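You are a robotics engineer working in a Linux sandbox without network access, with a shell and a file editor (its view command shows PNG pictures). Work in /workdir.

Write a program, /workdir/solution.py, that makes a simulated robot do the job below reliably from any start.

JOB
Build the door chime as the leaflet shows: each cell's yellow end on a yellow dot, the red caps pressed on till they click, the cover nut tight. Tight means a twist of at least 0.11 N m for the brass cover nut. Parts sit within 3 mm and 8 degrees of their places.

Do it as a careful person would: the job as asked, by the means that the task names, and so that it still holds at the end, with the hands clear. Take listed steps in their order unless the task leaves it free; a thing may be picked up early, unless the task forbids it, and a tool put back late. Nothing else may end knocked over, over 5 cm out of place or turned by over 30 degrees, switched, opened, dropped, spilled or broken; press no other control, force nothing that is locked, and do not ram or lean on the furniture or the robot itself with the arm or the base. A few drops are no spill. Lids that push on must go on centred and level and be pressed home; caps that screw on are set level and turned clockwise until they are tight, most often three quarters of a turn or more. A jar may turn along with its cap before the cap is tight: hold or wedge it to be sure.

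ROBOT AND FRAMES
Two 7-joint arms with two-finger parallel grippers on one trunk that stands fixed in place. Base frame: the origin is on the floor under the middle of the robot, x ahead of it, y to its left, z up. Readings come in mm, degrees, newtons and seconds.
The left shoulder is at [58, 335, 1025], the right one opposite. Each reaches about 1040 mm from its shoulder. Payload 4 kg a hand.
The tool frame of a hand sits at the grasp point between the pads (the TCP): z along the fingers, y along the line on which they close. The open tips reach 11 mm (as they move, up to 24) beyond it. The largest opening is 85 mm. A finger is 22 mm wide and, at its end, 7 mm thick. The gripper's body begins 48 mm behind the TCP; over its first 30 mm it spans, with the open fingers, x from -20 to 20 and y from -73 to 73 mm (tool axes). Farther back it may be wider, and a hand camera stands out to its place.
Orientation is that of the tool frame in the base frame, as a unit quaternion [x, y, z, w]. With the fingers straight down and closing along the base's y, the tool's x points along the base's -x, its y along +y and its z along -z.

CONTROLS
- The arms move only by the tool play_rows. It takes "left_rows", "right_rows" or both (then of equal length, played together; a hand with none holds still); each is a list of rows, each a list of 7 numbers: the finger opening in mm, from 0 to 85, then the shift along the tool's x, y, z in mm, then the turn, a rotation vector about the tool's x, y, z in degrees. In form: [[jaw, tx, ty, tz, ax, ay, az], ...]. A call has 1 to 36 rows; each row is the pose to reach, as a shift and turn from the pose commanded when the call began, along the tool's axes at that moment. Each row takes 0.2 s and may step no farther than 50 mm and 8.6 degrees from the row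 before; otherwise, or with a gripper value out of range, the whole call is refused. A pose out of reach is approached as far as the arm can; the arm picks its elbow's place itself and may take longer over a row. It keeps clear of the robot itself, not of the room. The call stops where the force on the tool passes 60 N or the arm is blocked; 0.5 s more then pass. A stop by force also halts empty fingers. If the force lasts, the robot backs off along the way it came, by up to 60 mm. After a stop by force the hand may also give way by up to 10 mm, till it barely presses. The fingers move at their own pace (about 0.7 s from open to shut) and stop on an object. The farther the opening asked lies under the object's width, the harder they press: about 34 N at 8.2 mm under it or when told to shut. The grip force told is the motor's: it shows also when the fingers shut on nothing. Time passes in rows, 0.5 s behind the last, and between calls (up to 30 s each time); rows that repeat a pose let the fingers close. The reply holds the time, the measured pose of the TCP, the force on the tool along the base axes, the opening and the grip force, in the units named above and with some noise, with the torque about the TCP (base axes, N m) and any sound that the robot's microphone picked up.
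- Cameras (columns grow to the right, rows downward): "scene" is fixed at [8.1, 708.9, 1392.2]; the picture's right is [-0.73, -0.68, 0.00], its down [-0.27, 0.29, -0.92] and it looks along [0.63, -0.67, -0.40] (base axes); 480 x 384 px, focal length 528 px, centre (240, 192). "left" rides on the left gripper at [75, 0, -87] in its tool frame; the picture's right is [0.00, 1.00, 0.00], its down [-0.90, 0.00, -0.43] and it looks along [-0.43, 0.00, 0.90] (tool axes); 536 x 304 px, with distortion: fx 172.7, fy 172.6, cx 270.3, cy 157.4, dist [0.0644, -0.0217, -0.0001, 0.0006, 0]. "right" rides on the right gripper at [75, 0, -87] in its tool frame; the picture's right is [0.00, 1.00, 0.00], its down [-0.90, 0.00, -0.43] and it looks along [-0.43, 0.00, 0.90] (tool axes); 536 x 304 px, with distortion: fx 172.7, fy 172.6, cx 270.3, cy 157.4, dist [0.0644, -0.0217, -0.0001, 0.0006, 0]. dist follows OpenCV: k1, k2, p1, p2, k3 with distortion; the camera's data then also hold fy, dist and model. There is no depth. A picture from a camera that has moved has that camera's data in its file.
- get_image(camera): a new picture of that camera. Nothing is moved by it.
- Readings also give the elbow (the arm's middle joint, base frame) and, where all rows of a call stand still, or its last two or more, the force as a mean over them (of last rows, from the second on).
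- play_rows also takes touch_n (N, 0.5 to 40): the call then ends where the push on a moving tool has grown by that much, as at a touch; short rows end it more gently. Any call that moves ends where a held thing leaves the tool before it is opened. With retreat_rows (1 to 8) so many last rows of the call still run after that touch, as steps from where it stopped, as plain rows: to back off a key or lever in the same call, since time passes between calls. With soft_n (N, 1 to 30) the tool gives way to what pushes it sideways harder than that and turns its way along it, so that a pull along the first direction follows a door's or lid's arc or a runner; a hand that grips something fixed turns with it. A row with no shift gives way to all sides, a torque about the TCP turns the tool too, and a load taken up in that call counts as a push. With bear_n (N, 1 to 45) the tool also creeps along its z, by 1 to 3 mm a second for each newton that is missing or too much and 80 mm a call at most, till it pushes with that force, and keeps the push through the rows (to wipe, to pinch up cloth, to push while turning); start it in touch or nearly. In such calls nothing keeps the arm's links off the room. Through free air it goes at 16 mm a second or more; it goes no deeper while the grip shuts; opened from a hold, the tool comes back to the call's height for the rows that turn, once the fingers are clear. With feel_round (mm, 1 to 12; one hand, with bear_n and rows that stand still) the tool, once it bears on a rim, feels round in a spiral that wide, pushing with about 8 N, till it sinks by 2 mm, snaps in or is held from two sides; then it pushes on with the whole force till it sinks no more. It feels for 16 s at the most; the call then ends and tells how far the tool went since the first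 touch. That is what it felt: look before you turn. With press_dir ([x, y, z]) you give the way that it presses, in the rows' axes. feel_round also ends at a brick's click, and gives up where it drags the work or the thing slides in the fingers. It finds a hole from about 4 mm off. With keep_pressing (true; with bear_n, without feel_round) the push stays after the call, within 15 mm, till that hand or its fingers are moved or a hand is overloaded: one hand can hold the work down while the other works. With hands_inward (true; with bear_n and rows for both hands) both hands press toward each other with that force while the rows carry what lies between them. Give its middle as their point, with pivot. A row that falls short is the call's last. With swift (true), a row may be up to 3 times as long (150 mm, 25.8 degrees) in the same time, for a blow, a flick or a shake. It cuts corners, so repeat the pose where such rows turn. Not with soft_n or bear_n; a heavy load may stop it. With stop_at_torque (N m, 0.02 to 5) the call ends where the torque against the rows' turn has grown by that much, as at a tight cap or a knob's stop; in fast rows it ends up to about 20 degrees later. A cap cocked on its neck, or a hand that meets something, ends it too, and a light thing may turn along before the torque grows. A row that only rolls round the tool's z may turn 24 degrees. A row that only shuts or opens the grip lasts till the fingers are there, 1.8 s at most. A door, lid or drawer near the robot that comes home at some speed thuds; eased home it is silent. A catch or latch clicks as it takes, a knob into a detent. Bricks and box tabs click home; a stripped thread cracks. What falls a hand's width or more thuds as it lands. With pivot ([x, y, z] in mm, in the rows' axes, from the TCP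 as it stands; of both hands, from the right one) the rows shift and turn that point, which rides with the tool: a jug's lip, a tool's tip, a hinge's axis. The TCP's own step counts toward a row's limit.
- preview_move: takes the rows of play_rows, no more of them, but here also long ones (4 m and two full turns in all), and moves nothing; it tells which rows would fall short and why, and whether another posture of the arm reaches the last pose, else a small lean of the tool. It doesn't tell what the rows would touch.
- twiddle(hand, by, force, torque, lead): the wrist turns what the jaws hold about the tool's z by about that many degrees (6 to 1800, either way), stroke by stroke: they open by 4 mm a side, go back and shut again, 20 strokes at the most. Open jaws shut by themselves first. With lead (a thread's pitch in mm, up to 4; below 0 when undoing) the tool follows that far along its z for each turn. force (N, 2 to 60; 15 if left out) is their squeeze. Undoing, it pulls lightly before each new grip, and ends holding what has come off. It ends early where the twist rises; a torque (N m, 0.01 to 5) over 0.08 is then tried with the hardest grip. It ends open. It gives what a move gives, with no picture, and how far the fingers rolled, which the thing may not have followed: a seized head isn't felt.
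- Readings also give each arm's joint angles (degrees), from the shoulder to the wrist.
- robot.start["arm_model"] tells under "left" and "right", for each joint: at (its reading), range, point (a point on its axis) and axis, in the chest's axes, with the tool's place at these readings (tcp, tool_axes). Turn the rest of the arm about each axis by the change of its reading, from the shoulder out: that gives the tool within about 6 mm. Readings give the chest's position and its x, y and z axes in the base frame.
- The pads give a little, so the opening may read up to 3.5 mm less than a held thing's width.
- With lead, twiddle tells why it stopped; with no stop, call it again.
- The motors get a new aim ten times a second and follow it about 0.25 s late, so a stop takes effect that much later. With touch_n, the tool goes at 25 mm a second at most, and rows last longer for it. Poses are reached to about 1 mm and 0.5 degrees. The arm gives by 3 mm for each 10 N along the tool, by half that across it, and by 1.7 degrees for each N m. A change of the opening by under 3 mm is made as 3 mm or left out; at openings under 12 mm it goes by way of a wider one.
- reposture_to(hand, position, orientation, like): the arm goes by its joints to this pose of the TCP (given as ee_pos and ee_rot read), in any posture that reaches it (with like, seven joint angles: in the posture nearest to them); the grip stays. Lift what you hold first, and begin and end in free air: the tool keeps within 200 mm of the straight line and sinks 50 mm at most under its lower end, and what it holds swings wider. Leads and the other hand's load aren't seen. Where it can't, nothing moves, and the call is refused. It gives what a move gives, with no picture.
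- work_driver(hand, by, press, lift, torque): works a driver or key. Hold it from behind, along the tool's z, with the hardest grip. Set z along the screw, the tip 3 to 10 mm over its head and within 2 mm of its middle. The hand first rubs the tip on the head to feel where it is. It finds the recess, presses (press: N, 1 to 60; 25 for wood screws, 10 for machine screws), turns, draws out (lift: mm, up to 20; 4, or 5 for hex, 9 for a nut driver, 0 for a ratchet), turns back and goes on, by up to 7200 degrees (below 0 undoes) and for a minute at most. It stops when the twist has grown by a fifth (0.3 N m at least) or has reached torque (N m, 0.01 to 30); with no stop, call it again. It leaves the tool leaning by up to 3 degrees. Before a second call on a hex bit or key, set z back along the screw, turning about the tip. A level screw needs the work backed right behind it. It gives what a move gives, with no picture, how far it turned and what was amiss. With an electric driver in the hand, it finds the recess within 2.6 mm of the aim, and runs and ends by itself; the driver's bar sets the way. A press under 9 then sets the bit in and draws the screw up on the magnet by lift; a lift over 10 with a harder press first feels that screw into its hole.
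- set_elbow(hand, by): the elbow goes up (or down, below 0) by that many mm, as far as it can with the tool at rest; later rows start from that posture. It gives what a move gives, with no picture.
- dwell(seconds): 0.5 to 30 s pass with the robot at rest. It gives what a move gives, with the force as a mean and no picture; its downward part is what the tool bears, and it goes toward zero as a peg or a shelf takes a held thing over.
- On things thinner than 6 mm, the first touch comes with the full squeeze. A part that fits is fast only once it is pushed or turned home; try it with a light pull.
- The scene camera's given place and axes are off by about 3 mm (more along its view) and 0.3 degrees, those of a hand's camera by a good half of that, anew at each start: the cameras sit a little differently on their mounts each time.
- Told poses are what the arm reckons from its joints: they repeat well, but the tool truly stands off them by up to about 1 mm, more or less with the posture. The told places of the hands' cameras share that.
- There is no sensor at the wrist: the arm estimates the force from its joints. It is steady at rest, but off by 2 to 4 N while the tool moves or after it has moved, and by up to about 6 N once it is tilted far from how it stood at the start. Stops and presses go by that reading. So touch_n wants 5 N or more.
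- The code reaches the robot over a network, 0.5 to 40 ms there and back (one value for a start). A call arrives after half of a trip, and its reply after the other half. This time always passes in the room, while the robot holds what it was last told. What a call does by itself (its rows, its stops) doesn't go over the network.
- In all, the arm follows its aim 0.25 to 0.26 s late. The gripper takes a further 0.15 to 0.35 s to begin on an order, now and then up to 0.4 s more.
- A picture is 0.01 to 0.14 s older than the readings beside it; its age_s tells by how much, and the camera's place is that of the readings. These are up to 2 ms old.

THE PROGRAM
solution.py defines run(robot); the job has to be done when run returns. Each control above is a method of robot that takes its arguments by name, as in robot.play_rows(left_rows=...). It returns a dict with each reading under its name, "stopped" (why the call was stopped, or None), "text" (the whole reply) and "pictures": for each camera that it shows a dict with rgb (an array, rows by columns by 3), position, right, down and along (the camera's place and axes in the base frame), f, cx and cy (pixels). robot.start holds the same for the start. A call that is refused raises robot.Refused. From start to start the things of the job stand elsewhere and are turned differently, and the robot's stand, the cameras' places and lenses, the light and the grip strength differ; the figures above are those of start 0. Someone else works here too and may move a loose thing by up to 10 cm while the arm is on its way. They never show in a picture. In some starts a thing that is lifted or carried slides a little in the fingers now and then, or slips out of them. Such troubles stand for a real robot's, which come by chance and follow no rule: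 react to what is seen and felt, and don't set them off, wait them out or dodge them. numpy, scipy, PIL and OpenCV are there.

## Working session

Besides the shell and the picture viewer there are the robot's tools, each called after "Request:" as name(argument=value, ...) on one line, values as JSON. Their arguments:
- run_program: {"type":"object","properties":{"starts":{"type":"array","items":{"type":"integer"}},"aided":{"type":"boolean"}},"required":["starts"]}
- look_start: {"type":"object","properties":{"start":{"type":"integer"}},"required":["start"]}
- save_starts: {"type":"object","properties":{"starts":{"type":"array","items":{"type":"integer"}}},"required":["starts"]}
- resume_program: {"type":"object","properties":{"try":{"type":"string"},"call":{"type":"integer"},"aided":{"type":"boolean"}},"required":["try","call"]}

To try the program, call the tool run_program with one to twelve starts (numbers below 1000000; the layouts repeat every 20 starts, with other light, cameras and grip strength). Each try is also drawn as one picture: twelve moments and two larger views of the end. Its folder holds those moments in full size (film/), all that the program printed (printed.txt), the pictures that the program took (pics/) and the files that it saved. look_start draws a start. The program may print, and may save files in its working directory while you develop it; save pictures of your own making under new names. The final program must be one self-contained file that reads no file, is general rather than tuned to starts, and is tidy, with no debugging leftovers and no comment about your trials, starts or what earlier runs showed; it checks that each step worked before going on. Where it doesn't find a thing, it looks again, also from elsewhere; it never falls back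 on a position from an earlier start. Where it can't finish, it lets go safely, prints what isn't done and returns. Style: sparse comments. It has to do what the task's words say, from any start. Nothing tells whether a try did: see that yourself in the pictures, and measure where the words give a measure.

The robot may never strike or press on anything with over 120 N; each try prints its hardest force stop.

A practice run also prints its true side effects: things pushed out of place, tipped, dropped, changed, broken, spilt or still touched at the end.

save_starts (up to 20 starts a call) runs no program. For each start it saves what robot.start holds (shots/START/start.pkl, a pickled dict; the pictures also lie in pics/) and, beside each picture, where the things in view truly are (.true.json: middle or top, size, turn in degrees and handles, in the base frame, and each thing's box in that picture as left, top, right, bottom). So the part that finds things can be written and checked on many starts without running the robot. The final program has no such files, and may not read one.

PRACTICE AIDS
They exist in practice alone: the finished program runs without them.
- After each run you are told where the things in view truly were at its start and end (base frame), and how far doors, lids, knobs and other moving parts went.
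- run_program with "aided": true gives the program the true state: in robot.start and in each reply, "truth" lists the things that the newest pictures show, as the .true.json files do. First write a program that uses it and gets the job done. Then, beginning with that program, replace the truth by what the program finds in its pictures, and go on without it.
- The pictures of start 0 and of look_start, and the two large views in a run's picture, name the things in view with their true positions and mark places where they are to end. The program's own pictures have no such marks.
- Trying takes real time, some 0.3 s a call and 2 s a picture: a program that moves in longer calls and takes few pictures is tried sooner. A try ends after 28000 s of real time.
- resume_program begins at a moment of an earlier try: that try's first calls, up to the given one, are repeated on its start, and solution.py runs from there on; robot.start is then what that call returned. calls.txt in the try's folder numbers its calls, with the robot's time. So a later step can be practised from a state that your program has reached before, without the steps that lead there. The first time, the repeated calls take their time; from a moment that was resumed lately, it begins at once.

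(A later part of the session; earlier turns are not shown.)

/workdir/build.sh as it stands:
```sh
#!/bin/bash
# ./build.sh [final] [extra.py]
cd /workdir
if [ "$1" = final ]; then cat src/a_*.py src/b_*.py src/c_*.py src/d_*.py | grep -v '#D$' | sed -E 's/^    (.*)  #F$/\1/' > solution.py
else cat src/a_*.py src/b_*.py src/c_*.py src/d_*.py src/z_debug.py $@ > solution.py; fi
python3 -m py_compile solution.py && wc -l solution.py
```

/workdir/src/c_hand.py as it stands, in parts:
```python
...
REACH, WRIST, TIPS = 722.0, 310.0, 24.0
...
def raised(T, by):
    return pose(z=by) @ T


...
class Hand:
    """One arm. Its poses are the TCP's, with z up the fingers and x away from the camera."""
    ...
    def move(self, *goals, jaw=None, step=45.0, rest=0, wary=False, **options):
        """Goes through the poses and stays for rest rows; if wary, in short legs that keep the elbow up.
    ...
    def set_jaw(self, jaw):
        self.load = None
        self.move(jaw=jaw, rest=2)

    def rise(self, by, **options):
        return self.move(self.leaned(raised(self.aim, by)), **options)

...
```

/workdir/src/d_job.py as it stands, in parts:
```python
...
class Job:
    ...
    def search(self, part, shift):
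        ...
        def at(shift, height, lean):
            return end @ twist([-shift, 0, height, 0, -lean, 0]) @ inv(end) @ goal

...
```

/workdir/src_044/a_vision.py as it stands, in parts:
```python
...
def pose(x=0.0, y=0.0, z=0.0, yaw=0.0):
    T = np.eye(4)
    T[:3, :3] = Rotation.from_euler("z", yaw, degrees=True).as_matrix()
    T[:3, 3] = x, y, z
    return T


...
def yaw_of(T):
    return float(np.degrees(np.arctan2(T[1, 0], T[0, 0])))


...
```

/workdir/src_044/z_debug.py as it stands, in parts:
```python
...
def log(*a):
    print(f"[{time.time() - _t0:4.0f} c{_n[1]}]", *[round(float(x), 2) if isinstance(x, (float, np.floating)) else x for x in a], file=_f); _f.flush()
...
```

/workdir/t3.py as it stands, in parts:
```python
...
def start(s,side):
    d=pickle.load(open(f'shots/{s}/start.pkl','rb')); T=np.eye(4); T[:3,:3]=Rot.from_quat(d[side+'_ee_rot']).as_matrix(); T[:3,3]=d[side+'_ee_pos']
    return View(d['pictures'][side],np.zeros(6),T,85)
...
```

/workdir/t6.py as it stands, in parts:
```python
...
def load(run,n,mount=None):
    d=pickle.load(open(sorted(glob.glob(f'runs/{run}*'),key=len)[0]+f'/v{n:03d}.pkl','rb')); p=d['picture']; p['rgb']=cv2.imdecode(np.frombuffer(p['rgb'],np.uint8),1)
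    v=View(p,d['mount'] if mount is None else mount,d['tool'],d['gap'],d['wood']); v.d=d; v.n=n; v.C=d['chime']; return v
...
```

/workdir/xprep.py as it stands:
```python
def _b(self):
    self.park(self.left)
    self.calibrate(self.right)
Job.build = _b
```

View /workdir/mine/o.png

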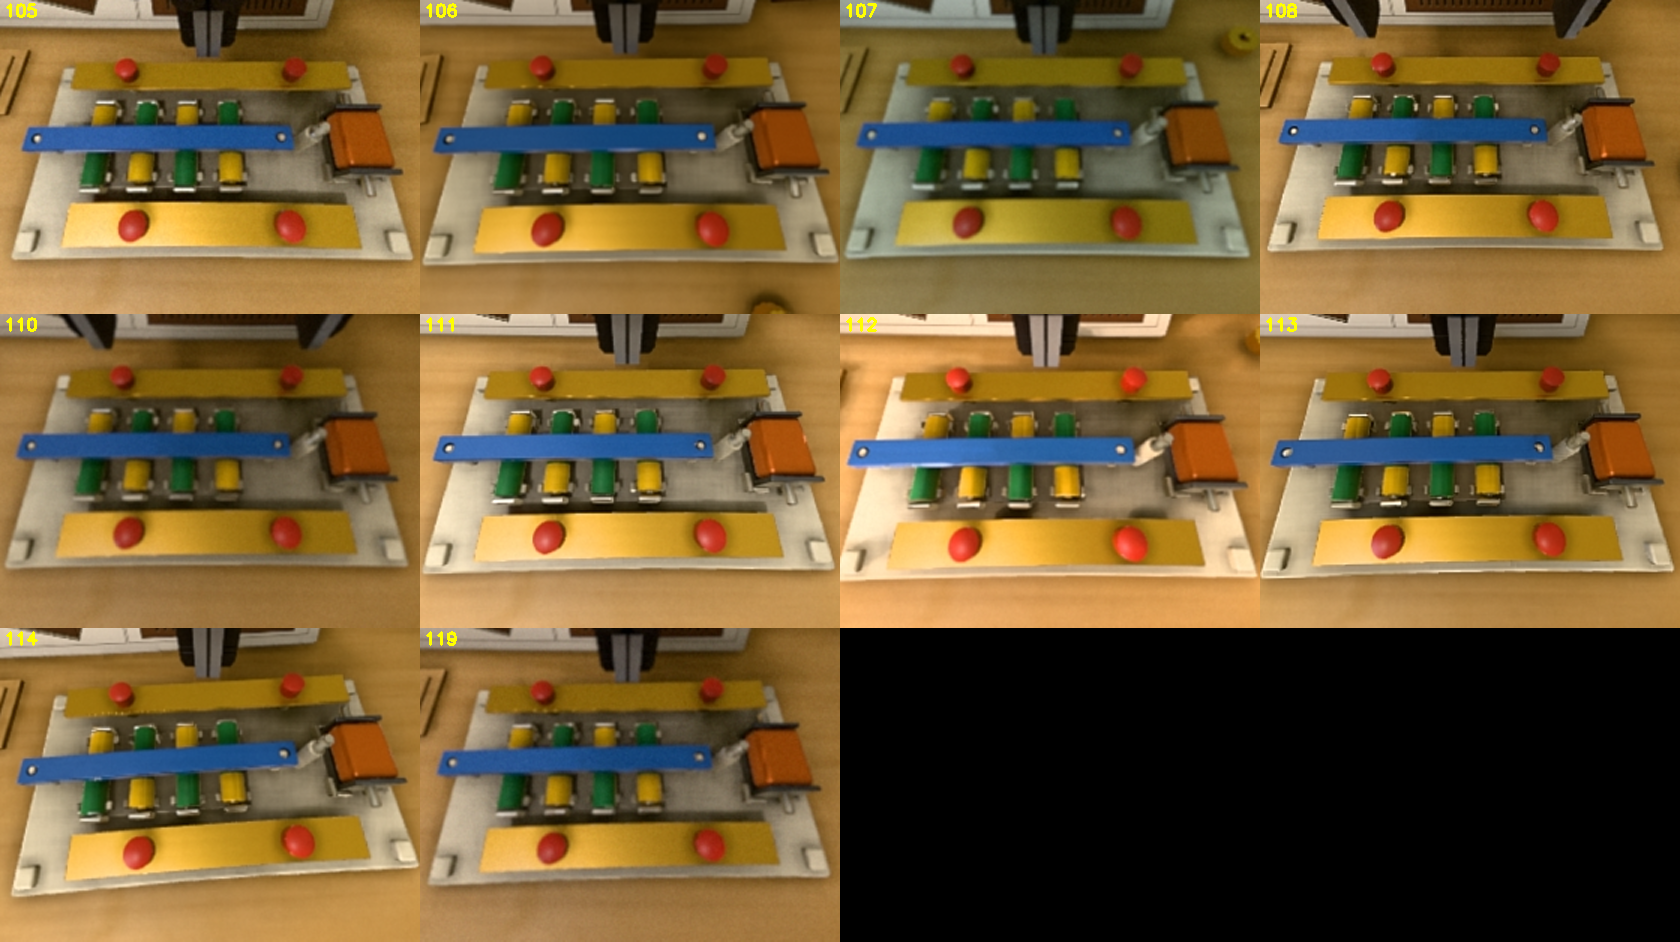

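```bash
cd /workdir && sed -n 460,467p runs/044_start106/calls.txt; cat > xcap.py <<'E'
def run(robot):
    hand = Hand(robot, "right"); hand.jaw = 0.0
    truth = robot.get_image(camera="right")["truth"]
    things = truth if isinstance(truth, list) else [t for v in truth.values() for t in v]
    caps = [t for t in things if "cap" in str(t.get("name", ""))]
    for t in caps:
        print({k: v for k, v in t.items() if k != 'box'})
    for t in caps:
        x, y, z = t.get("middle")
        if z < 930: continue
        over = pose(x, y, z + 6 + TIPS + 16, yaw_of(hand.aim))
        hand.move(raised(over, 40), over, rest=3)
        hand.move(raised(over, -23), step=2.5, touch_n=8)
        for n in range(9):
            print(n, round(hand.at[2, 3] - TIPS, 1), hand.force, hand.clicks)
            if hand.force[2] > 45 or hand.move(raised(hand.aim, -6), step=3, rest=1): break
        hand.move(raised(over, 40), step=10)
    hand.move(pose(480, -20, 1020, yaw_of(hand.aim)))
    truth = robot.get_image(camera="right")["truth"]
    things = truth if isinstance(truth, list) else [t for v in truth.values() for t in v]
    print([t.get("middle") for t in things if "cap" in str(t.get("name", ""))])
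E
python3 -c "
import json; d=json.load(open('shots/104/pics/000_right.true.json')); print(type(d), str(d)[:700])"; ./build.sh xcap.py
```

```text
460 737.2 s play_rows
461 738.5 s play_rows
462 740.8 s play_rows
463 743.4 s play_rows
464 744.2 s play_rows
465 747.4 s play_rows
466 747.4 s get_image
467 749.2 s play_rows
<class 'dict'> {'time_s': 0.0, 'things': [{'name': 'rubber grommet', 'centre': [389.0, 36.0, 910.0], 'size': [14.0, 14.0, 10.0], 'yaw': -134.0, 'tilt': 0, 'foot_top_z': [905.0, 915.0], 'box': [493, 118, 507, 127]}, {'name': 'green chime cell', 'centre': [499.0, 176.0, 917.0], 'size': [14.0, 14.0, 50.0], 'yaw': -82.0, 'tilt': 90, 'foot_top_z': [910.0, 925.0], 'box': [530, 164, 550, 187]}, {'name': 'rubber grommet', 'centre': [383.0, -75.0, 910.0], 'size': [14.0, 14.0, 10.0], 'yaw': 28.0, 'tilt': 0, 'foot_top_z': [905.0, 915.0], 'box': [433, 116, 446, 125]}, {'name': 'green chime cell', 'centre': [505.0, 131.0, 917.0], 'size': [14.0, 14.0, 50.0], 'yaw': -82.0, 'tilt': 90, 'foot_top_z': [910.0, 925.0], 'box':
1737 solution.py
```

```bash
cd /workdir && sed -i 's/t.get("middle")/t.get("centre")/g; s/things = truth if isinstance(truth, list) else .*/things = truth if isinstance(truth, list) else truth["things"]/' xcap.py && ./build.sh xcap.py
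```

```text
1737 solution.py
```

Request:
resume_program(try="044_start106", call=465, aided=true)

```text
start 106: the program ran to its end; ended at 784 s after 27 calls; force stops 0; side effects: none; picture: runs/048_start106/film.png
truly, at the start (base frame, mm): rubber grommet middle [325.0, 128.0, 910.0], turned 131.0 degrees; green chime cell middle [453.0, 317.0, 917.0], turned -84.0 degrees; rubber grommet middle [333.0, -96.0, 910.0], turned -36.0 degrees; green chime cell middle [458.0, 272.0, 917.0], turned -84.0 degrees; rubber grommet middle [603.0, 379.0, 910.0], turned 51.0 degrees; green chime cell middle [463.0, 227.0, 917.0], turned -84.0 degrees; rubber grommet middle [344.0, 342.0, 910.0], turned 20.0 degrees; green chime cell middle [468.0, 183.0, 917.0], turned -84.0 degrees; long tone bar middle [477.0, -242.0, 919.0], turned -88.0 degrees; short tone bar middle [426.0, -244.0, 919.0], turned -88.0 degrees; blue cell clamp middle [378.0, -246.0, 921.0], turned -88.0 degrees; striker coil middle [520.0, -225.0, 920.0], turned 0.0 degrees; brown chime cover middle [620.0, -217.0, 930.0], turned -86.0 degrees; red push cap middle [358.0, 408.0, 911.0], turned -149.0 degrees; red push cap middle [342.0, 184.0, 911.0], turned 159.0 degrees; red push cap middle [429.0, 378.0, 911.0], turned 84.0 degrees
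truly, at the end (base frame, mm): rubber grommet middle [469.0, 80.0, 924.0], turned 113.0 degrees; green chime cell middle [423.0, 40.0, 923.0], turned -90.0 degrees; rubber grommet middle [468.0, -33.0, 924.0], turned -22.0 degrees; green chime cell middle [424.0, 11.0, 923.0], turned -90.0 degrees; green chime cell middle [424.0, 96.0, 923.0], turned -90.0 degrees; rubber grommet middle [378.0, 64.0, 924.0], turned 5.0 degrees; green chime cell middle [424.0, 67.0, 923.0], turned 90.0 degrees; long tone bar middle [468.0, 23.0, 931.0], turned -90.0 degrees; short tone bar middle [379.0, 24.0, 931.0], turned -90.0 degrees; blue cell clamp middle [424.0, 53.0, 935.0], turned -90.0 degrees; striker coil middle [423.0, -66.0, 928.0], turned 90.0 degrees; brown chime cover middle [423.0, 24.0, 938.0], turned -90.0 degrees; red push cap middle [379.0, 64.0, 940.0], turned -179.0 degrees; red push cap middle [468.0, -33.0, 939.0], turned 158.0 degrees; red push cap middle [378.0, -16.0, 939.0], turned 54.0 degrees; red push cap middle [469.0, 79.0, 939.0], turned -175.0 degrees
{'name': 'red push cap', 'centre': [377.0, 63.0, 940.0], 'size': [14.0, 14.0, 12.0], 'yaw': -179.0, 'tilt': 0, 'foot_top_z': [934.0, 946.0]}
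{'name': 'red push cap', 'centre': [467.0, -34.0, 939.0], 'size': [14.0, 14.0, 12.0], 'yaw': 158.0, 'tilt': 0, 'foot_top_z': [933.0, 945.0]}
{'name': 'red push cap', 'centre': [377.0, -18.0, 939.0], 'size': [14.0, 14.0, 12.0], 'yaw': 54.0, 'tilt': 0, 'foot_top_z': [933.0, 945.0]}
0 951.4 [-2.  -1.4  2.8] 0
1 951.2 [-3.3 -3.3 11.7] 0
2 951.1 [-5.  -5.6 21.4] 0
3 951.0 [-6.6 -7.6 31.4] 0
4 950.9 [-8.3 -9.6 41.1] 0
5 950.9 [ -9.5 -11.4  49.1] 0
0 951.6 [-1.4 -0.2  1.3] 0
1 951.5 [-3.3 -1.8 10.8] 0
2 951.4 [-5.4 -3.5 20.5] 0
3 951.4 [-7.3 -5.2 30.2] 0
4 951.3 [-9.5 -6.9 39.8] 0
5 951.2 [-11.8  -8.9  49.5] 0
0 951.3 [-1.4 -0.7  1. ] 0
1 951.2 [-3.1 -2.4 11.5] 0
2 951.1 [-4.9 -4.4 22.6] 0
3 951.0 [-7.  -6.6 33.5] 0
4 950.9 [-9.2 -8.9 44.6] 0
5 950.8 [-9.9 -9.9 55.1] 0
[[379.0, 64.0, 940.0], [468.0, -33.0, 939.0], [378.0, -16.0, 939.0]]
```

```bash
cd /workdir; grep -h " mount " runs/047_start*/log.txt | cut -c1-200; echo; cat runs/048_start106/log.txt | cut -c1-230 | head -14; echo; ls -d runs/04[0-9]* | tr '\n' ' '; grep -h "PRESSED cap" runs/03[5-8]*/log.txt | head -20
```

```text
[  53 c16] mount right [ 1.69 -1.26 -0.14  0.11  0.12  0.04] [ 473.64 -135.34  904.7    -0.     -0.    -90.07] 0.94
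[  53 c16] mount right [-0.1  -0.39  0.41 -0.03 -0.03 -0.02] [ 423.42 -136.02  904.5    -0.     -0.    -90.04] 0.97
[  35 c15] mount right [-0.48 -0.28 -0.22  0.05  0.08  0.03] [ 473.1  -134.83  906.      0.      0.    -89.71] 0.93
[  35 c15] mount right [-1.32  1.81 -1.61 -0.02 -0.12 -0.03] [ 423.38 -134.93  904.7    -0.     -0.    -90.08] 0.93
[  42 c18] mount right [-0.59  0.79  1.91 -0.1   0.11  0.07] [473.81 -85.2  905.6   -0.    -0.   -90.15] 0.95
[  44 c18] mount right [ 0.35  0.09  2.22 -0.04 -0.02 -0.  ] [ 422.76 -135.14  904.6    -0.     -0.    -90.14] 0.93

[1241 c1]     r at [377.3  63.3 986.2] yaw -60 tilt 0.3 err [0.3 0.3 0.2] F [-1.4  0.3  1.1] gap 0.0 24.7 j 51 30 0 78 0 72 69 spl 5  
[1248 c2]     r at [377.9  63.1 975.4] yaw -60 tilt 0.3 err [ 0.9  0.1 12.4] F [-2.  -1.4  2.8] gap 0.0 21.0 j 51 30 -0 79 0 71 69 spl 5 {'touch_n': 8} stopped in row 8 (right hand): TOUCH
[1255 c3]     r at [377.8  63.1 975.2] yaw -60 tilt 0.1 err [-0.1  0.   5.8] F [-3.3 -3.3 11.7] gap 0.0 21.5 j 51 30 -0 80 0 70 69 spl 5  
[1261 c4]     r at [377.8  63.1 975.1] yaw -60 tilt 0.3 err [-0.1  0.  11.7] F [-5.  -5.6 21.4] gap 0.0 20.5 j 51 30 -0 80 0 70 69 spl 6  
[1267 c5]     r at [377.8  63.2 975. ] yaw -60 tilt 0.5 err [-0.1  0.1 17.6] F [-6.6 -7.6 31.4] gap 0.0 20.3 j 51 30 -0 80 0 70 69 spl 5  
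[1274 c6]     r at [377.9  63.3 974.9] yaw -60 tilt 0.8 err [ 0.   0.2 23.5] F [-8.3 -9.6 41.1] gap 0.0 21.2 j 51 30 -0 80 0 70 68 spl 6  
[1280 c7]     r at [377.8  63.7 974.9] yaw -60 tilt 0.9 err [-0.1  0.6 29.5] F [ -9.5 -11.4  49.1] gap 0.0 21.3 j 51 29 -0 80 0 69 68 spl 6  
[1287 c8]     r at [ 376.7   63.1 1026.2] yaw -60 tilt 0.3 err [-0.3  0.1  0.2] F [ 0.1  0.6 -1.1] gap 0.0 24.9 j 50 28 -1 73 0 79 69 spl 7  
[1290 c9]     r at [467.5 -34.2 984.7] yaw -60 tilt 0.3 err [ 0.5 -0.2 -0.3] F [-0.5 -0.6  0.4] gap 0.0 24.7 j 37 29 2 79 -1 72 85 spl 1  
[1297 c10]     r at [467.3 -34.4 975.6] yaw -60 tilt 0.3 err [ 0.3 -0.4 13.6] F [-1.4 -0.2  1.3] gap 0.0 20.7 j 37 29 2 80 -1 70 85 spl 1 {'touch_n': 8} stopped in row 7 (right hand): TOUCH
[1304 c11]     r at [467.3 -34.4 975.5] yaw -60 tilt 0.3 err [0.  0.  5.9] F [-3.3 -1.8 10.8] gap 0.0 21.2 j 37 29 1 81 -1 70 85 spl 2  
[1311 c12]     r at [467.3 -34.4 975.4] yaw -60 tilt 0.5 err [ 0.   0.  11.8] F [-5.4 -3.5 20.5] gap 0.0 20.7 j 37 29 1 81 -1 70 85 spl 2  
[1317 c13]     r at [467.4 -34.3 975.4] yaw -60 tilt 0.7 err [ 0.1  0.1 17.8] F [-7.3 -5.2 30.2] gap 0.0 20.9 j 36 29 1 81 -1 69 85 spl 2  
[1324 c14]     r at [467.5 -34.2 975.3] yaw -60 tilt 1.0 err [ 0.2  0.2 23.7] F [-9.5 -6.9 39.8] gap 0.0 20.9 j 36 29 1 81 -1 69 85 spl 2  

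runs/040_start100 runs/040_start101 runs/040_start102 runs/040_start103 runs/040_start92 runs/040_start93 runs/040_start94 runs/040_start95 runs/040_start96 runs/040_start97 runs/040_start98 runs/040_start99 runs/041_start99 runs/042_start1 runs/042_start13 runs/042_start25 runs/042_start33 runs/042_start35 runs/042_start47 runs/042_start5 runs/042_start99 runs/043_start13 runs/043_start33 runs/043_start47 runs/043_start5 runs/043_start53 runs/043_start99 runs/044_start104 runs/044_start105 runs/044_start106 runs/044_start107 runs/044_start108 runs/044_start109 runs/044_start110 runs/044_start111 runs/044_start112 runs/044_start113 runs/044_start114 runs/044_start119 runs/045_start104 runs/045_start109 runs/047_start104 runs/047_start109 runs/047_start204 runs/047_start209 runs/047_start211 runs/047_start409 runs/048_start106 [ 807 c337] PRESSED cap 0 1.4 [-1.4 -0.8  0.9] 0
[ 812 c338] PRESSED cap 6 1.1 [-3.2 -1.7  7.5] 0
[ 816 c339] PRESSED cap 12 0.1 [-4.7 -3.2 14.4] 1
[ 861 c358] PRESSED cap 0 0.4 [-2.  -1.1  1.3] 1
[ 915 c378] PRESSED cap 0 1.2 [-1.5 -0.4  1.2] 0
[ 920 c379] PRESSED cap 6 0.9 [-1.8  0.2  8.4] 0
[ 926 c380] PRESSED cap 12 -0.2 [-2.8  2.1 14.4] 1
[ 973 c399] PRESSED cap 0 1.3 [-2.9  0.   1.6] 0
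[ 977 c400] PRESSED cap 6 1.1 [-3.6  0.5  8.1] 0
[ 982 c401] PRESSED cap 12 0.8 [-5.6  2.7 15.5] 0
[ 986 c402] PRESSED cap 18 0.6 [-6.6  3.8 21.8] 0
[ 991 c403] PRESSED cap 24 -0.3 [-7.4  4.8 28.3] 1
[ 814 c329] PRESSED cap 0 0.3 [-0.7  0.3  3.7] 1
[ 869 c349] PRESSED cap 0 1.4 [-0.6  0.9  1.3] 0
[ 875 c350] PRESSED cap 6 1.1 [-1.9  2.3  9.1] 0
[ 880 c351] PRESSED cap 12 0.6 [-4.   4.5 17.5] 0
[ 887 c352] PRESSED cap 18 -0.1 [-4.6  3.9 22.2] 1
[ 939 c371] PRESSED cap 0 1.4 [ 0.6 -0.3  3.5] 0
[ 944 c372] PRESSED cap 6 1.0 [-1.3  1.3 13.4] 0
[ 950 c373] PRESSED cap 12 0.8 [-2.6  1.6 21.7] 0
```

View /workdir/runs/048_start106/film.png

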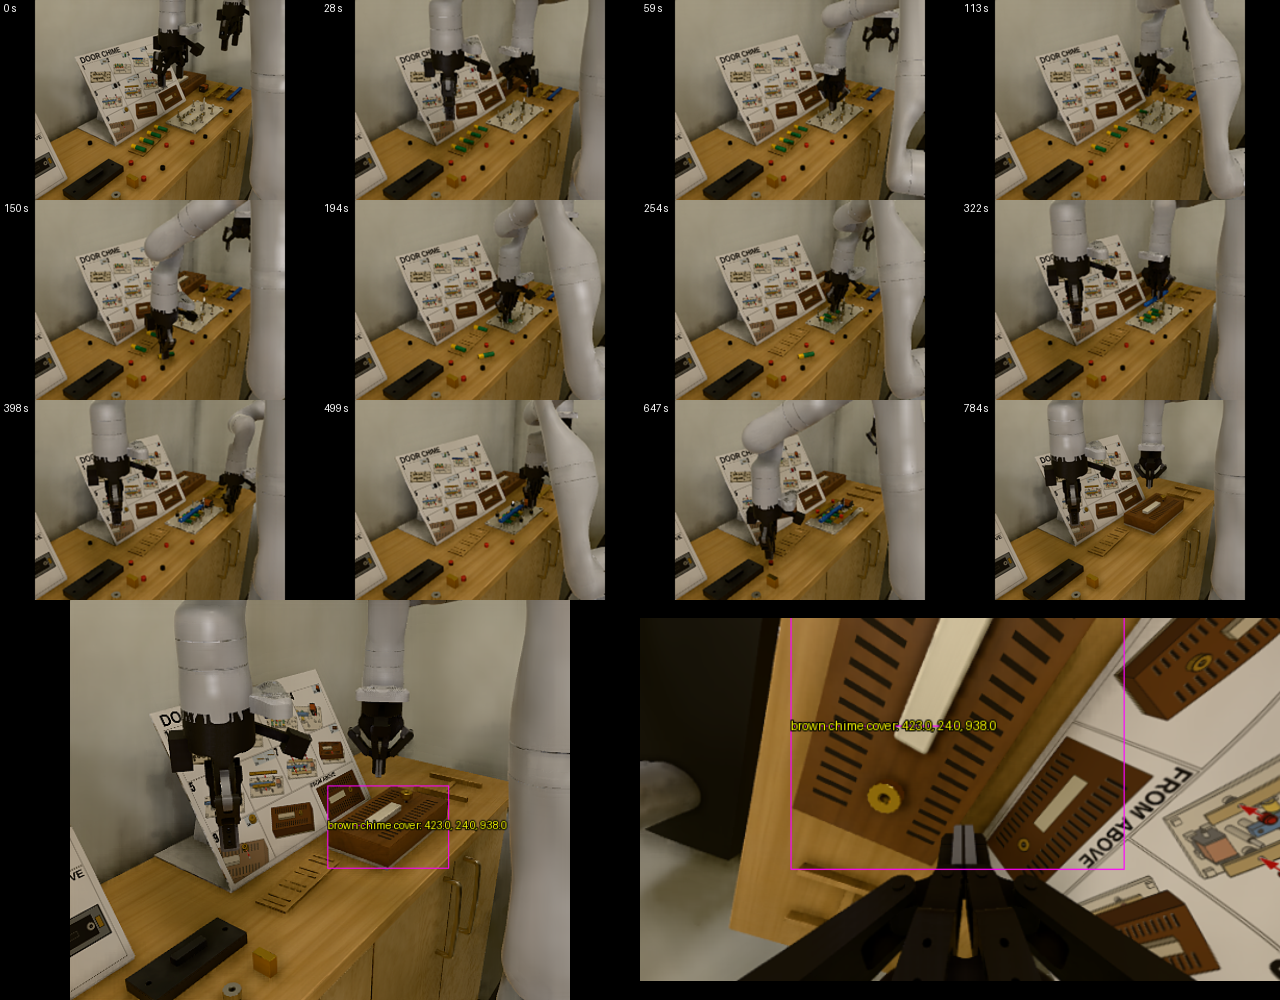

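```bash
cd /workdir && paste <(grep get_image runs/044_start106/calls.txt) <(ls runs/044_start106/pics | grep png | grep -v '^000') | tail -24; grep -h "PRESSED cap" runs/03[3-9]*/log.txt runs/04*/log.txt 2>/dev/null | wc -l; python3 - <<'E'
import glob,re
import numpy as np
fin=[]
for f in glob.glob('/workdir/runs/0[2-4]*/log.txt'):
    seq=[]
    for l in open(f):
        m=re.search(r'PRESSED cap (\d+) (\S+) \[([^\]]*)\] (\d+)',l)
        if m:
            r=(int(m[1]),float(m[2]),float(m[3].split()[2]),int(m[4]))
            if r[0]==0 and seq: fin.append((f,seq)); seq=[]
            seq.append(r)
    if seq: fin.append((f,seq))
print(len(fin))
cl=[s for f,s in fin if s[-1][3]]
print('clicked',len(cl),'at first touch',sum(len(s)==1 for s in cl))
print('height after click',np.percentile([s[-1][1] for s in cl],[0,5,50,95,100]))
print('height just before click',np.percentile([s[-2][1] for s in cl if len(s)>1],[0,5,50,95,100]))
print('force just before click',np.percentile([s[-2][2] for s in cl if len(s)>1],[0,5,50,95,100]))
for f,s in fin:
    if not s[-1][3]: print('NO CLICK',f.split('/')[3],s[-1],len(s))
print([ (f.split('/')[3],s[0]) for f,s in fin if len(s)==1 and s[0][3] and s[0][1]>0.6])
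E
```

```text
261 435.4 s get_image	296_left.png
275 462.0 s get_image	311_left.png
282 477.5 s get_image	319_left.png
300 506.3 s get_image	338_right.png
306 514.1 s get_image	344_right.png
319 531.5 s get_image	358_right.png
325 539.3 s get_image	364_right.png
339 561.2 s get_image	379_left.png
345 568.8 s get_image	385_left.png
361 590.1 s get_image	402_left.png
367 598.2 s get_image	408_left.png
382 619.6 s get_image	424_left.png
388 629.1 s get_image	430_left.png
401 647.4 s get_image	444_left.png
407 656.6 s get_image	450_left.png
423 679.8 s get_image	466_right.png
426 685.9 s get_image	470_right.png
432 694.7 s get_image	476_right.png
445 715.0 s get_image	489_right.png
451 721.8 s get_image	495_right.png
466 747.4 s get_image	511_right.png
476 811.4 s get_image	522_right.png
486 876.3 s get_image	533_right.png
496 940.6 s get_image	544_right.png
315
302
clicked 302 at first touch 12
height after click [-1.    -0.6   -0.2    0.195  0.6  ]
height just before click [-0.2   0.5   0.9   1.3   1.69]
force just before click [ 1.4    8.045 15.05  24.5   28.   ]
[]
```

Request:
resume_program(try="044_start106", call=422, aided=true)

```text
start 106: the program ran to its end; ended at 718 s after 27 calls; force stops 0; side effects: none; picture: runs/049_start106/film.png
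truly, at the start (base frame, mm): rubber grommet middle [325.0, 128.0, 910.0], turned 131.0 degrees; green chime cell middle [453.0, 317.0, 917.0], turned -84.0 degrees; rubber grommet middle [333.0, -96.0, 910.0], turned -36.0 degrees; green chime cell middle [458.0, 272.0, 917.0], turned -84.0 degrees; rubber grommet middle [603.0, 379.0, 910.0], turned 51.0 degrees; green chime cell middle [463.0, 227.0, 917.0], turned -84.0 degrees; rubber grommet middle [344.0, 342.0, 910.0], turned 20.0 degrees; green chime cell middle [468.0, 183.0, 917.0], turned -84.0 degrees; long tone bar middle [477.0, -242.0, 919.0], turned -88.0 degrees; short tone bar middle [426.0, -244.0, 919.0], turned -88.0 degrees; blue cell clamp middle [378.0, -246.0, 921.0], turned -88.0 degrees; striker coil middle [520.0, -225.0, 920.0], turned 0.0 degrees; brown chime cover middle [620.0, -217.0, 930.0], turned -86.0 degrees; red push cap middle [358.0, 408.0, 911.0], turned -149.0 degrees; red push cap middle [342.0, 184.0, 911.0], turned 159.0 degrees; red push cap middle [429.0, 378.0, 911.0], turned 84.0 degrees
truly, at the end (base frame, mm): rubber grommet middle [469.0, 79.0, 924.0], turned 113.0 degrees; green chime cell middle [424.0, 39.0, 923.0], turned -90.0 degrees; rubber grommet middle [469.0, -33.0, 924.0], turned -22.0 degrees; green chime cell middle [425.0, 10.0, 923.0], turned -90.0 degrees; green chime cell middle [424.0, 94.0, 923.0], turned -90.0 degrees; rubber grommet middle [379.0, 63.0, 924.0], turned 5.0 degrees; green chime cell middle [425.0, 66.0, 923.0], turned 90.0 degrees; long tone bar middle [469.0, 23.0, 931.0], turned -90.0 degrees; short tone bar middle [379.0, 23.0, 931.0], turned -90.0 degrees; blue cell clamp middle [424.0, 52.0, 935.0], turned -90.0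 degrees; striker coil middle [424.0, -67.0, 928.0], turned 90.0 degrees; brown chime cover middle [620.0, -217.0, 930.0], turned -86.0 degrees; red push cap middle [379.0, 63.0, 940.0], turned -179.0 degrees; red push cap middle [469.0, -34.0, 939.0], turned 158.0 degrees; red push cap middle [379.0, -18.0, 939.0], turned 55.0 degrees; red push cap middle [469.0, 78.0, 939.0], turned -175.0 degrees
{'name': 'red push cap', 'centre': [378.0, 61.0, 940.0], 'size': [14.0, 14.0, 12.0], 'yaw': -179.0, 'tilt': 0, 'foot_top_z': [934.0, 946.0]}
{'name': 'red push cap', 'centre': [468.0, -35.0, 939.0], 'size': [14.0, 14.0, 12.0], 'yaw': 158.0, 'tilt': 0, 'foot_top_z': [933.0, 945.0]}
{'name': 'red push cap', 'centre': [378.0, -19.0, 939.0], 'size': [14.0, 14.0, 12.0], 'yaw': 55.0, 'tilt': 0, 'foot_top_z': [933.0, 945.0]}
0 945.9 [-0.3 -1.1  2.1] 0
1 945.6 [-1.5 -3.  11.3] 0
2 945.4 [-2.9 -5.6 21.4] 0
3 945.3 [-4.3 -7.7 29.7] 0
4 945.2 [-6.4 -9.  39.4] 0
5 945.1 [ -7.8 -11.2  49.2] 0
0 944.9 [ 0.3 -0.3  1.8] 0
1 944.6 [-1.4 -1.9 10.9] 0
2 944.4 [-3.4 -3.7 20.8] 0
3 944.4 [-5.6 -5.6 31.3] 0
4 944.3 [-6.9 -7.2 38.8] 0
5 944.2 [-7.8 -8.3 48.6] 0
0 944.6 [-1.7 -1.8  2.1] 0
1 944.4 [-3.3 -3.7 12.2] 0
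2 944.2 [-5.4 -6.2 23.7] 0
3 944.1 [-7.5 -7.2 33.1] 0
4 944.0 [-9.5 -9.6 44.3] 0
5 943.9 [-11.3 -11.9  55.4] 0
[[379.0, 63.0, 940.0], [469.0, -34.0, 939.0], [379.0, -18.0, 939.0]]
```

```bash
cd /workdir; sed -n '345,361p;388,401p' runs/044_start106/calls.txt | awk '{printf "%s %s %s | ", $1,$2,$4} END {print ""}'; grep -h -i -E "click|snap" runs/042_start*/log.txt runs/03[5-8]*/log.txt | grep -o -E "heard.*" | sed -E 's/[0-9.]+/N/g' | sort | uniq -c | sort -rn | head; cat > xcap2.py <<'E'
def run(robot):
    hand = Hand(robot, "left")
    def tell(tag):
        truth = robot.get_image(camera="left")["truth"]
        things = truth if isinstance(truth, list) else truth["things"]
        print(tag, round(hand.at[2, 3] - TIPS, 1), hand.force, hand.gap, "clicks", hand.clicks,
              [(t["name"][:8], t["centre"], t["tilt"]) for t in things if abs(t["centre"][0] - 378) < 8 and 15 < t["centre"][1] < 70])
    print([l for l in robot.start["text"].splitlines() if not l.startswith(("left", "right", "chest"))])
    hand.jaw = 5.0
    tell("resumed")
    hand.move(hand.at); tell("eased")
    hand.set_jaw(22); tell("opened")
    hand.move(raised(hand.aim, 8), raised(hand.aim, 26.5), step=8); tell("risen")
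    over = pose(*hand.at[:2, 3], 945 + TIPS + 16, yaw_of(hand.aim))
    hand.move(over, jaw=0, rest=4)
    hand.move(raised(over, -23), step=2.5, touch_n=8)
    for n in range(9):
        print(n, round(hand.at[2, 3] - TIPS, 1), hand.force, hand.clicks)
        if hand.force[2] > 45 or hand.move(raised(hand.aim, -6), step=3, rest=1): break
    hand.move(raised(over, 20), step=10); tell("pressed")
E
./build.sh xcap2.py
```

```text
345 568.8 get_image | 346 569.9 play_rows | 347 570.8 play_rows | 348 571.7 play_rows | 349 572.6 play_rows | 350 574.5 play_rows | 351 575.2 play_rows | 352 577.1 play_rows | 353 578.5 play_rows | 354 580.1 play_rows | 355 582.5 play_rows | 356 583.6 play_rows | 357 584.7 play_rows | 358 585.8 play_rows | 359 587.1 play_rows | 360 590.1 play_rows | 361 590.1 get_image | 388 629.1 get_image | 389 630.4 play_rows | 390 631.5 play_rows | 391 632.4 play_rows | 392 633.3 play_rows | 393 635.2 play_rows | 394 635.9 play_rows | 395 637.9 play_rows | 396 639.2 play_rows | 397 640.9 play_rows | 398 643.4 play_rows | 399 644.3 play_rows | 400 647.4 play_rows | 401 647.4 get_image | 
     40 heard: snap
1736 solution.py
```

Request:
resume_program(try="044_start106", call=393, aided=true)

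```text
start 106: the program ran to its end; ended at 651 s after 16 calls; force stops 0; side effects: none; picture: runs/050_start106/film.png
truly, at the start (base frame, mm): rubber grommet middle [325.0, 128.0, 910.0], turned 131.0 degrees; green chime cell middle [453.0, 317.0, 917.0], turned -84.0 degrees; rubber grommet middle [333.0, -96.0, 910.0], turned -36.0 degrees; green chime cell middle [458.0, 272.0, 917.0], turned -84.0 degrees; rubber grommet middle [603.0, 379.0, 910.0], turned 51.0 degrees; green chime cell middle [463.0, 227.0, 917.0], turned -84.0 degrees; rubber grommet middle [344.0, 342.0, 910.0], turned 20.0 degrees; green chime cell middle [468.0, 183.0, 917.0], turned -84.0 degrees; long tone bar middle [477.0, -242.0, 919.0], turned -88.0 degrees; short tone bar middle [426.0, -244.0, 919.0], turned -88.0 degrees; blue cell clamp middle [378.0, -246.0, 921.0], turned -88.0 degrees; striker coil middle [520.0, -225.0, 920.0], turned 0.0 degrees; brown chime cover middle [620.0, -217.0, 930.0], turned -86.0 degrees; red push cap middle [358.0, 408.0, 911.0], turned -149.0 degrees; red push cap middle [342.0, 184.0, 911.0], turned 159.0 degrees; red push cap middle [429.0, 378.0, 911.0], turned 84.0 degrees
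truly, at the end (base frame, mm): green chime cell middle [423.0, 37.0, 923.0], turned -90.0 degrees; rubber grommet middle [468.0, -35.0, 924.0], turned -22.0 degrees; green chime cell middle [424.0, 8.0, 923.0], turned -90.0 degrees; green chime cell middle [423.0, 92.0, 923.0], turned -90.0 degrees; green chime cell middle [424.0, 64.0, 923.0], turned 90.0 degrees; long tone bar middle [468.0, 21.0, 931.0], turned -90.0 degrees; short tone bar middle [378.0, 21.0, 931.0], turned -90.0 degrees; blue cell clamp middle [423.0, 51.0, 935.0], turned -90.0 degrees; striker coil middle [423.0, -69.0, 928.0], turned 90.0 degrees; brown chime cover middle [620.0, -217.0, 930.0], turned -86.0 degrees; red push cap middle [378.0, 60.0, 939.0], turned -179.0 degrees; red push cap middle [468.0, -35.0, 939.0], turned 158.0 degrees; red push cap middle [429.0, 378.0, 911.0], turned 84.0 degrees; red push cap middle [468.0, 77.0, 939.0], turned -175.0 degrees; brass cover nut middle [331.0, -51.0, 912.0], turned 23.0 degrees; chime back plate middle [423.0, 21.0, 935.0], turned -90.0 degrees
['time_s: 635.2']
resumed 935.2 [ 1.5 -0.4  9.1] 14.0 clicks 0 [('rubber g', [377.0, 61.0, 924.0], 0), ('short to', [378.0, 21.0, 931.0], 0), ('red push', [378.0, 61.0, 940.0], 0)]
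eased 935.2 [ 1.8 -0.5  8.8] 14.0 clicks 0 [('rubber g', [377.0, 61.0, 924.0], 0), ('short to', [378.0, 21.0, 931.0], 0), ('red push', [378.0, 61.0, 940.0], 0)]
opened 935.4 [ 1.3 -0.2  0.8] 22.1 clicks 0 [('rubber g', [377.0, 61.0, 924.0], 0), ('short to', [378.0, 21.0, 931.0], 0), ('red push', [378.0, 61.0, 940.0], 0)]
risen 957.8 [ 1.4  1.7 -2.3] 22.1 clicks 0 [('rubber g', [377.0, 61.0, 924.0], 0), ('short to', [378.0, 21.0, 931.0], 0), ('red push', [378.0, 61.0, 940.0], 0)]
0 946.3 [1.5 1.4 1.7] 0
1 945.8 [ 1.   1.2 12.3] 0
2 945.0 [ 0.   2.3 22.3] 1
3 944.9 [-2.   4.2 32. ] 1
4 944.8 [-3.9  6.9 43.5] 1
5 944.7 [-6.2  9.1 55. ] 1
pressed 981.7 [ 1.2 -0.9 -1.5] 0.0 clicks 1 [('rubber g', [378.0, 61.0, 924.0], 0), ('short to', [378.0, 21.0, 931.0], 0), ('red push', [378.0, 60.0, 939.0], 0)]
```

```bash
cd /workdir
cat > xcap3.py <<'E'
def run(robot):
    hand = Hand(robot, "left"); hand.jaw = 0.0
    def tell(tag):
        truth = robot.get_image(camera="left")["truth"]
        things = truth if isinstance(truth, list) else truth["things"]
        print(tag, round(hand.at[2, 3] - TIPS, 1), hand.force, hand.gap, "clicks", hand.clicks,
              [(t["name"][:8], t["centre"], t["tilt"]) for t in things if abs(t["centre"][0] - 378) < 8 and 15 < t["centre"][1] < 70])
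    print([l for l in robot.start["text"].splitlines() if not l.startswith(("left", "right", "chest"))])
    tell("resumed")
    for n in range(9):
        print(n, round(hand.at[2, 3] - TIPS, 1), hand.force, hand.clicks)
        if hand.force[2] > 45 or hand.move(raised(hand.aim, -6), step=3, rest=1): break
    hand.move(pose(*hand.at[:2, 3], 1005, yaw_of(hand.aim)), step=10); tell("pressed")
    hand.set_jaw(24)
    hand.move(pose(*hand.at[:2, 3], 937 + TIPS, yaw_of(hand.aim)), step=5); hand.set_jaw(5); tell("gripped")
    for n in range(4):
        hand.move(raised(hand.aim, 1.5), rest=2); tell("pulled")
    hand.move(raised(hand.aim, -6), step=2, rest=2); hand.set_jaw(24); hand.rise(30)
E
./build.sh xcap3.py
```

```text
1734 solution.py
```

Request:
resume_program(try="044_start106", call=398, aided=true)

```text
start 106: the program ran to its end; ended at 663 s after 22 calls; force stops 0; side effects: none; picture: runs/051_start106/film.png
truly, at the start (base frame, mm): rubber grommet middle [325.0, 128.0, 910.0], turned 131.0 degrees; green chime cell middle [453.0, 317.0, 917.0], turned -84.0 degrees; rubber grommet middle [333.0, -96.0, 910.0], turned -36.0 degrees; green chime cell middle [458.0, 272.0, 917.0], turned -84.0 degrees; rubber grommet middle [603.0, 379.0, 910.0], turned 51.0 degrees; green chime cell middle [463.0, 227.0, 917.0], turned -84.0 degrees; rubber grommet middle [344.0, 342.0, 910.0], turned 20.0 degrees; green chime cell middle [468.0, 183.0, 917.0], turned -84.0 degrees; long tone bar middle [477.0, -242.0, 919.0], turned -88.0 degrees; short tone bar middle [426.0, -244.0, 919.0], turned -88.0 degrees; blue cell clamp middle [378.0, -246.0, 921.0], turned -88.0 degrees; striker coil middle [520.0, -225.0, 920.0],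 turned 0.0 degrees; brown chime cover middle [620.0, -217.0, 930.0], turned -86.0 degrees; red push cap middle [358.0, 408.0, 911.0], turned -149.0 degrees; red push cap middle [342.0, 184.0, 911.0], turned 159.0 degrees; red push cap middle [429.0, 378.0, 911.0], turned 84.0 degrees
truly, at the end (base frame, mm): rubber grommet middle [468.0, 78.0, 924.0], turned 113.0 degrees; green chime cell middle [423.0, 37.0, 923.0], turned -90.0 degrees; green chime cell middle [424.0, 9.0, 923.0], turned -90.0 degrees; rubber grommet middle [378.0, -19.0, 924.0], turned 141.0 degrees; green chime cell middle [422.0, 93.0, 923.0], turned -90.0 degrees; rubber grommet middle [377.0, 61.0, 924.0], turned 5.0 degrees; green chime cell middle [423.0, 65.0, 923.0], turned 90.0 degrees; long tone bar middle [468.0, 21.0, 931.0], turned -90.0 degrees; short tone bar middle [378.0, 21.0, 931.0], turned -90.0 degrees; blue cell clamp middle [423.0, 51.0, 935.0], turned -90.0 degrees; striker coil middle [423.0, -69.0, 928.0], turned 90.0 degrees; brown chime cover middle [620.0, -217.0, 930.0], turned -86.0 degrees; red push cap middle [378.0, 61.0, 940.0], turned -179.0 degrees; red push cap middle [468.0, -35.0, 939.0], turned 158.0 degrees; red push cap middle [429.0, 378.0, 911.0], turned 84.0 degrees; red push cap middle [468.0, 77.0, 939.0], turned -175.0 degrees
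['time_s: 643.4', 'heard: snap', "stopped in row 10 (left hand): the force on the tool changed by as much as was asked; the commanded pose now lies on the row's line, as far along as the tool got"]
resumed 946.6 [ 2.5  0.7 -0.3] 0.0 clicks 1 [('short to', [378.0, 21.0, 931.0], 0), ('red push', [378.0, 61.0, 940.0], 0)]
0 946.6 [ 2.5  0.7 -0.3] 1
1 946.3 [ 1.5  3.8 10.7] 1
2 946.1 [-0.8  5.8 22.3] 1
3 946.1 [-2.5  5.9 33.5] 1
4 946.0 [-4.6  8.  45.3] 1
pressed 981.2 [ 1.1  1.7 -1.5] 0.0 clicks 1 [('short to', [378.0, 21.0, 931.0], 0), ('red push', [378.0, 61.0, 940.0], 0)]
gripped 937.1 [0.4 0.3 1.1] 14.0 clicks 1 [('short to', [378.0, 21.0, 931.0], 0), ('red push', [378.0, 61.0, 940.0], 0)]
pulled 937.1 [ 0.5  0.7 -1.7] 14.0 clicks 1 [('short to', [378.0, 21.0, 931.0], 0), ('red push', [378.0, 61.0, 941.0], 0)]
pulled 938.7 [ 0.7  0.5 -4.4] 14.0 clicks 1 [('short to', [378.0, 21.0, 933.0], 1), ('red push', [378.0, 61.0, 942.0], 0)]
pulled 940.3 [ 0.1  0.9 -4.2] 14.0 clicks 1 [('rubber g', [377.0, 61.0, 927.0], 2), ('short to', [378.0, 21.0, 934.0], 2), ('red push', [378.0, 61.0, 944.0], 1)]
pulled 941.3 [-0.3  1.8 -3.9] 14.0 clicks 1 [('rubber g', [377.0, 62.0, 928.0], 2), ('short to', [378.0, 22.0, 935.0], 2), ('red push', [378.0, 62.0, 945.0], 2)]
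```

```bash
cd /workdir && (cat xprep.py; echo 'Hand.flipped = lambda self: False') > xjam.py && ./build.sh xjam.py
```

```text
1721 solution.py
```

Request:
run_program(starts=[104,109], aided=true)

```text
start 104: the program ran to its end; ended at 52 s after 20 calls; force stops 0; side effects: none; picture: runs/052_start104/film.png
truly, at the start (base frame, mm): rubber grommet middle [389.0, 36.0, 910.0], turned -134.0 degrees; green chime cell middle [499.0, 176.0, 917.0], turned -82.0 degrees; rubber grommet middle [383.0, -75.0, 910.0], turned 28.0 degrees; green chime cell middle [505.0, 131.0, 917.0], turned -82.0 degrees; rubber grommet middle [434.0, 68.0, 910.0], turned 109.0 degrees; green chime cell middle [512.0, 87.0, 917.0], turned -82.0 degrees; rubber grommet middle [433.0, 18.0, 910.0], turned -75.0 degrees; green chime cell middle [518.0, 42.0, 917.0], turned -82.0 degrees; long tone bar middle [506.0, -388.0, 919.0], turned -103.0 degrees; short tone bar middle [456.0, -376.0, 919.0], turned -103.0 degrees; blue cell clamp middle [409.0, -365.0, 921.0], turned -103.0 degrees; striker coil middle [580.0, -357.0, 920.0], turned -3.0 degrees; brown chime cover middle [685.0, -389.0, 930.0], turned -89.0 degrees; red push cap middle [403.0, 151.0, 911.0], turned 163.0 degrees; red push cap middle [547.0, 230.0, 911.0], turned 143.0 degrees; red push cap middle [410.0, 220.0, 911.0], turned -17.0 degrees
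truly, at the end (base frame, mm): rubber grommet middle [389.0, 36.0, 910.0], turned -134.0 degrees; green chime cell middle [499.0, 176.0, 917.0], turned -82.0 degrees; rubber grommet middle [383.0, -75.0, 910.0], turned 28.0 degrees; green chime cell middle [505.0, 131.0, 917.0], turned -82.0 degrees; rubber grommet middle [434.0, 68.0, 910.0], turned 109.0 degrees; green chime cell middle [512.0, 87.0, 917.0], turned -82.0 degrees; rubber grommet middle [433.0, 18.0, 910.0], turned -75.0 degrees; green chime cell middle [518.0, 42.0, 917.0], turned -82.0 degrees; long tone bar middle [506.0, -388.0, 919.0], turned -103.0 degrees; short tone bar middle [456.0, -376.0, 919.0], turned -103.0 degrees; blue cell clamp middle [409.0, -365.0, 921.0], turned -103.0 degrees; striker coil middle [580.0, -357.0, 920.0], turned -3.0 degrees; brown chime cover middle [685.0, -389.0, 930.0], turned -89.0 degrees; red push cap middle [403.0, 151.0, 911.0], turned 163.0 degrees; red push cap middle [547.0, 230.0, 911.0], turned 143.0 degrees; red push cap middle [410.0, 220.0, 911.0], turned -17.0 degrees
The chime is built.

start 109: the program ran to its end; ended at 53 s after 20 calls; force stops 0; side effects: none; picture: runs/052_start109/film.png
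truly, at the start (base frame, mm): rubber grommet middle [413.0, 91.0, 910.0], turned 77.0 degrees; green chime cell middle [471.0, 156.0, 917.0], turned -86.0 degrees; rubber grommet middle [379.0, 84.0, 910.0], turned -112.0 degrees; green chime cell middle [475.0, 111.0, 917.0], turned -86.0 degrees; rubber grommet middle [333.0, -93.0, 910.0], turned 102.0 degrees; green chime cell middle [478.0, 66.0, 917.0], turned -86.0 degrees; rubber grommet middle [415.0, 29.0, 910.0], turned 12.0 degrees; green chime cell middle [481.0, 22.0, 917.0], turned -86.0 degrees; long tone bar middle [443.0, -389.0, 919.0], turned -92.0 degrees; short tone bar middle [392.0, -387.0, 919.0], turned -92.0 degrees; blue cell clamp middle [344.0, -386.0, 921.0], turned -92.0 degrees; striker coil middle [506.0, -311.0, 920.0], turned 74.0 degrees; brown chime cover middle [637.0, -378.0, 930.0], turned -91.0 degrees; red push cap middle [398.0, 240.0, 911.0], turned 3.0 degrees; red push cap middle [310.0, 13.0, 911.0], turned 106.0 degrees; red push cap middle [368.0, 177.0, 911.0], turned -160.0 degrees
truly, at the end (base frame, mm): rubber grommet middle [413.0, 91.0, 910.0], turned 77.0 degrees; green chime cell middle [471.0, 156.0, 917.0], turned -86.0 degrees; rubber grommet middle [379.0, 84.0, 910.0], turned -112.0 degrees; green chime cell middle [475.0, 111.0, 917.0], turned -86.0 degrees; rubber grommet middle [333.0, -93.0, 910.0], turned 102.0 degrees; green chime cell middle [478.0, 66.0, 917.0], turned -86.0 degrees; rubber grommet middle [415.0, 29.0, 910.0], turned 12.0 degrees; green chime cell middle [481.0, 22.0, 917.0], turned -86.0 degrees; long tone bar middle [443.0, -389.0, 919.0], turned -92.0 degrees; short tone bar middle [392.0, -387.0, 919.0], turned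 -92.0 degrees; blue cell clamp middle [344.0, -386.0, 921.0], turned -92.0 degrees; striker coil middle [506.0, -311.0, 920.0], turned 74.0 degrees; brown chime cover middle [637.0, -378.0, 930.0], turned -91.0 degrees; red push cap middle [398.0, 240.0, 911.0], turned 3.0 degrees; red push cap middle [310.0, 13.0, 911.0], turned 106.0 degrees; red push cap middle [368.0, 177.0, 911.0], turned -160.0 degrees
The chime is built.
```

```bash
cd /workdir && ./build.sh final && cp solution.py final_053.py && rm -rf src_053 && cp -r src src_053 && grep -n -E "log\(|TAG|pickle|open\(|#D|#F|truth" solution.py; python3 -m pyflakes solution.py 2>/dev/null; diff final_044.py solution.py
```

```text
1632 solution.py
111:    warm, yellow = np.log(r / g), np.log(g / b)
182:        hue = np.log(pixels[:, :2] / pixels[:, 1:])
189:        alike = usable & (np.abs(hue - np.log((guess[:2] + 4) / (guess[1:] + 4))) < [0.06, 0.2]).all(1)
543:        darker.append(np.log(rim[..., 0].mean() / max(middle[..., 0].mean(), 0.01) + 0.01))
641a642
> FELL_SHORT = "the arm fell short"
784c785
<                     return "the arm fell short"
---
>                     return FELL_SHORT
803,806c804,811
<     def unwind(self):
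<         """Brings the joints back to an upright posture, with the tool where it is."""
<         tool = self.at @ FLIP
<         like = [-self.sign * self.bearing(self.at), 15, 0, 80, 0, 85, 170 - self.roll(self.at)]
---
>     def flipped(self):
>         """Whether the wrist bends the wrong way, or the last joint is a full turn off."""
>         return self.joints[5] < 0 or abs(self.joints[6] + self.roll(self.at) - 170) > 180
> 
>     def unwind(self, H):
>         """Goes to H by the joints, into an upright posture."""
>         tool = H @ FLIP
>         like = [-self.sign * self.bearing(H), 15, 0, 80, 0, 85, 170 - self.roll(H)]
912,913c917,919
<         hand.move(*self.route(hand, H, 50, LANE), touch_n=20)
<         if np.linalg.norm(hand.at[:3, 3] - H[:3, 3]) < 60:
---
>         jammed = hand.move(*self.route(hand, H, 50, LANE), touch_n=20) == FELL_SHORT
>         clear = hand.at[2, 3] - hand.chime[2, 3] > self.cruise(hand)
>         if np.linalg.norm(hand.at[:3, 3] - H[:3, 3]) < 60 or jammed and clear:
915c921
<                 hand.unwind()
---
>                 hand.unwind(H)
957c963
<             if hand.wound_up() and apart(hand.aim, goal) > 40 or hand.joints[5] < 0 or again == 2:
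---
>             if hand.wound_up() and apart(hand.aim, goal) > 40 or hand.flipped() or again == 2:
```

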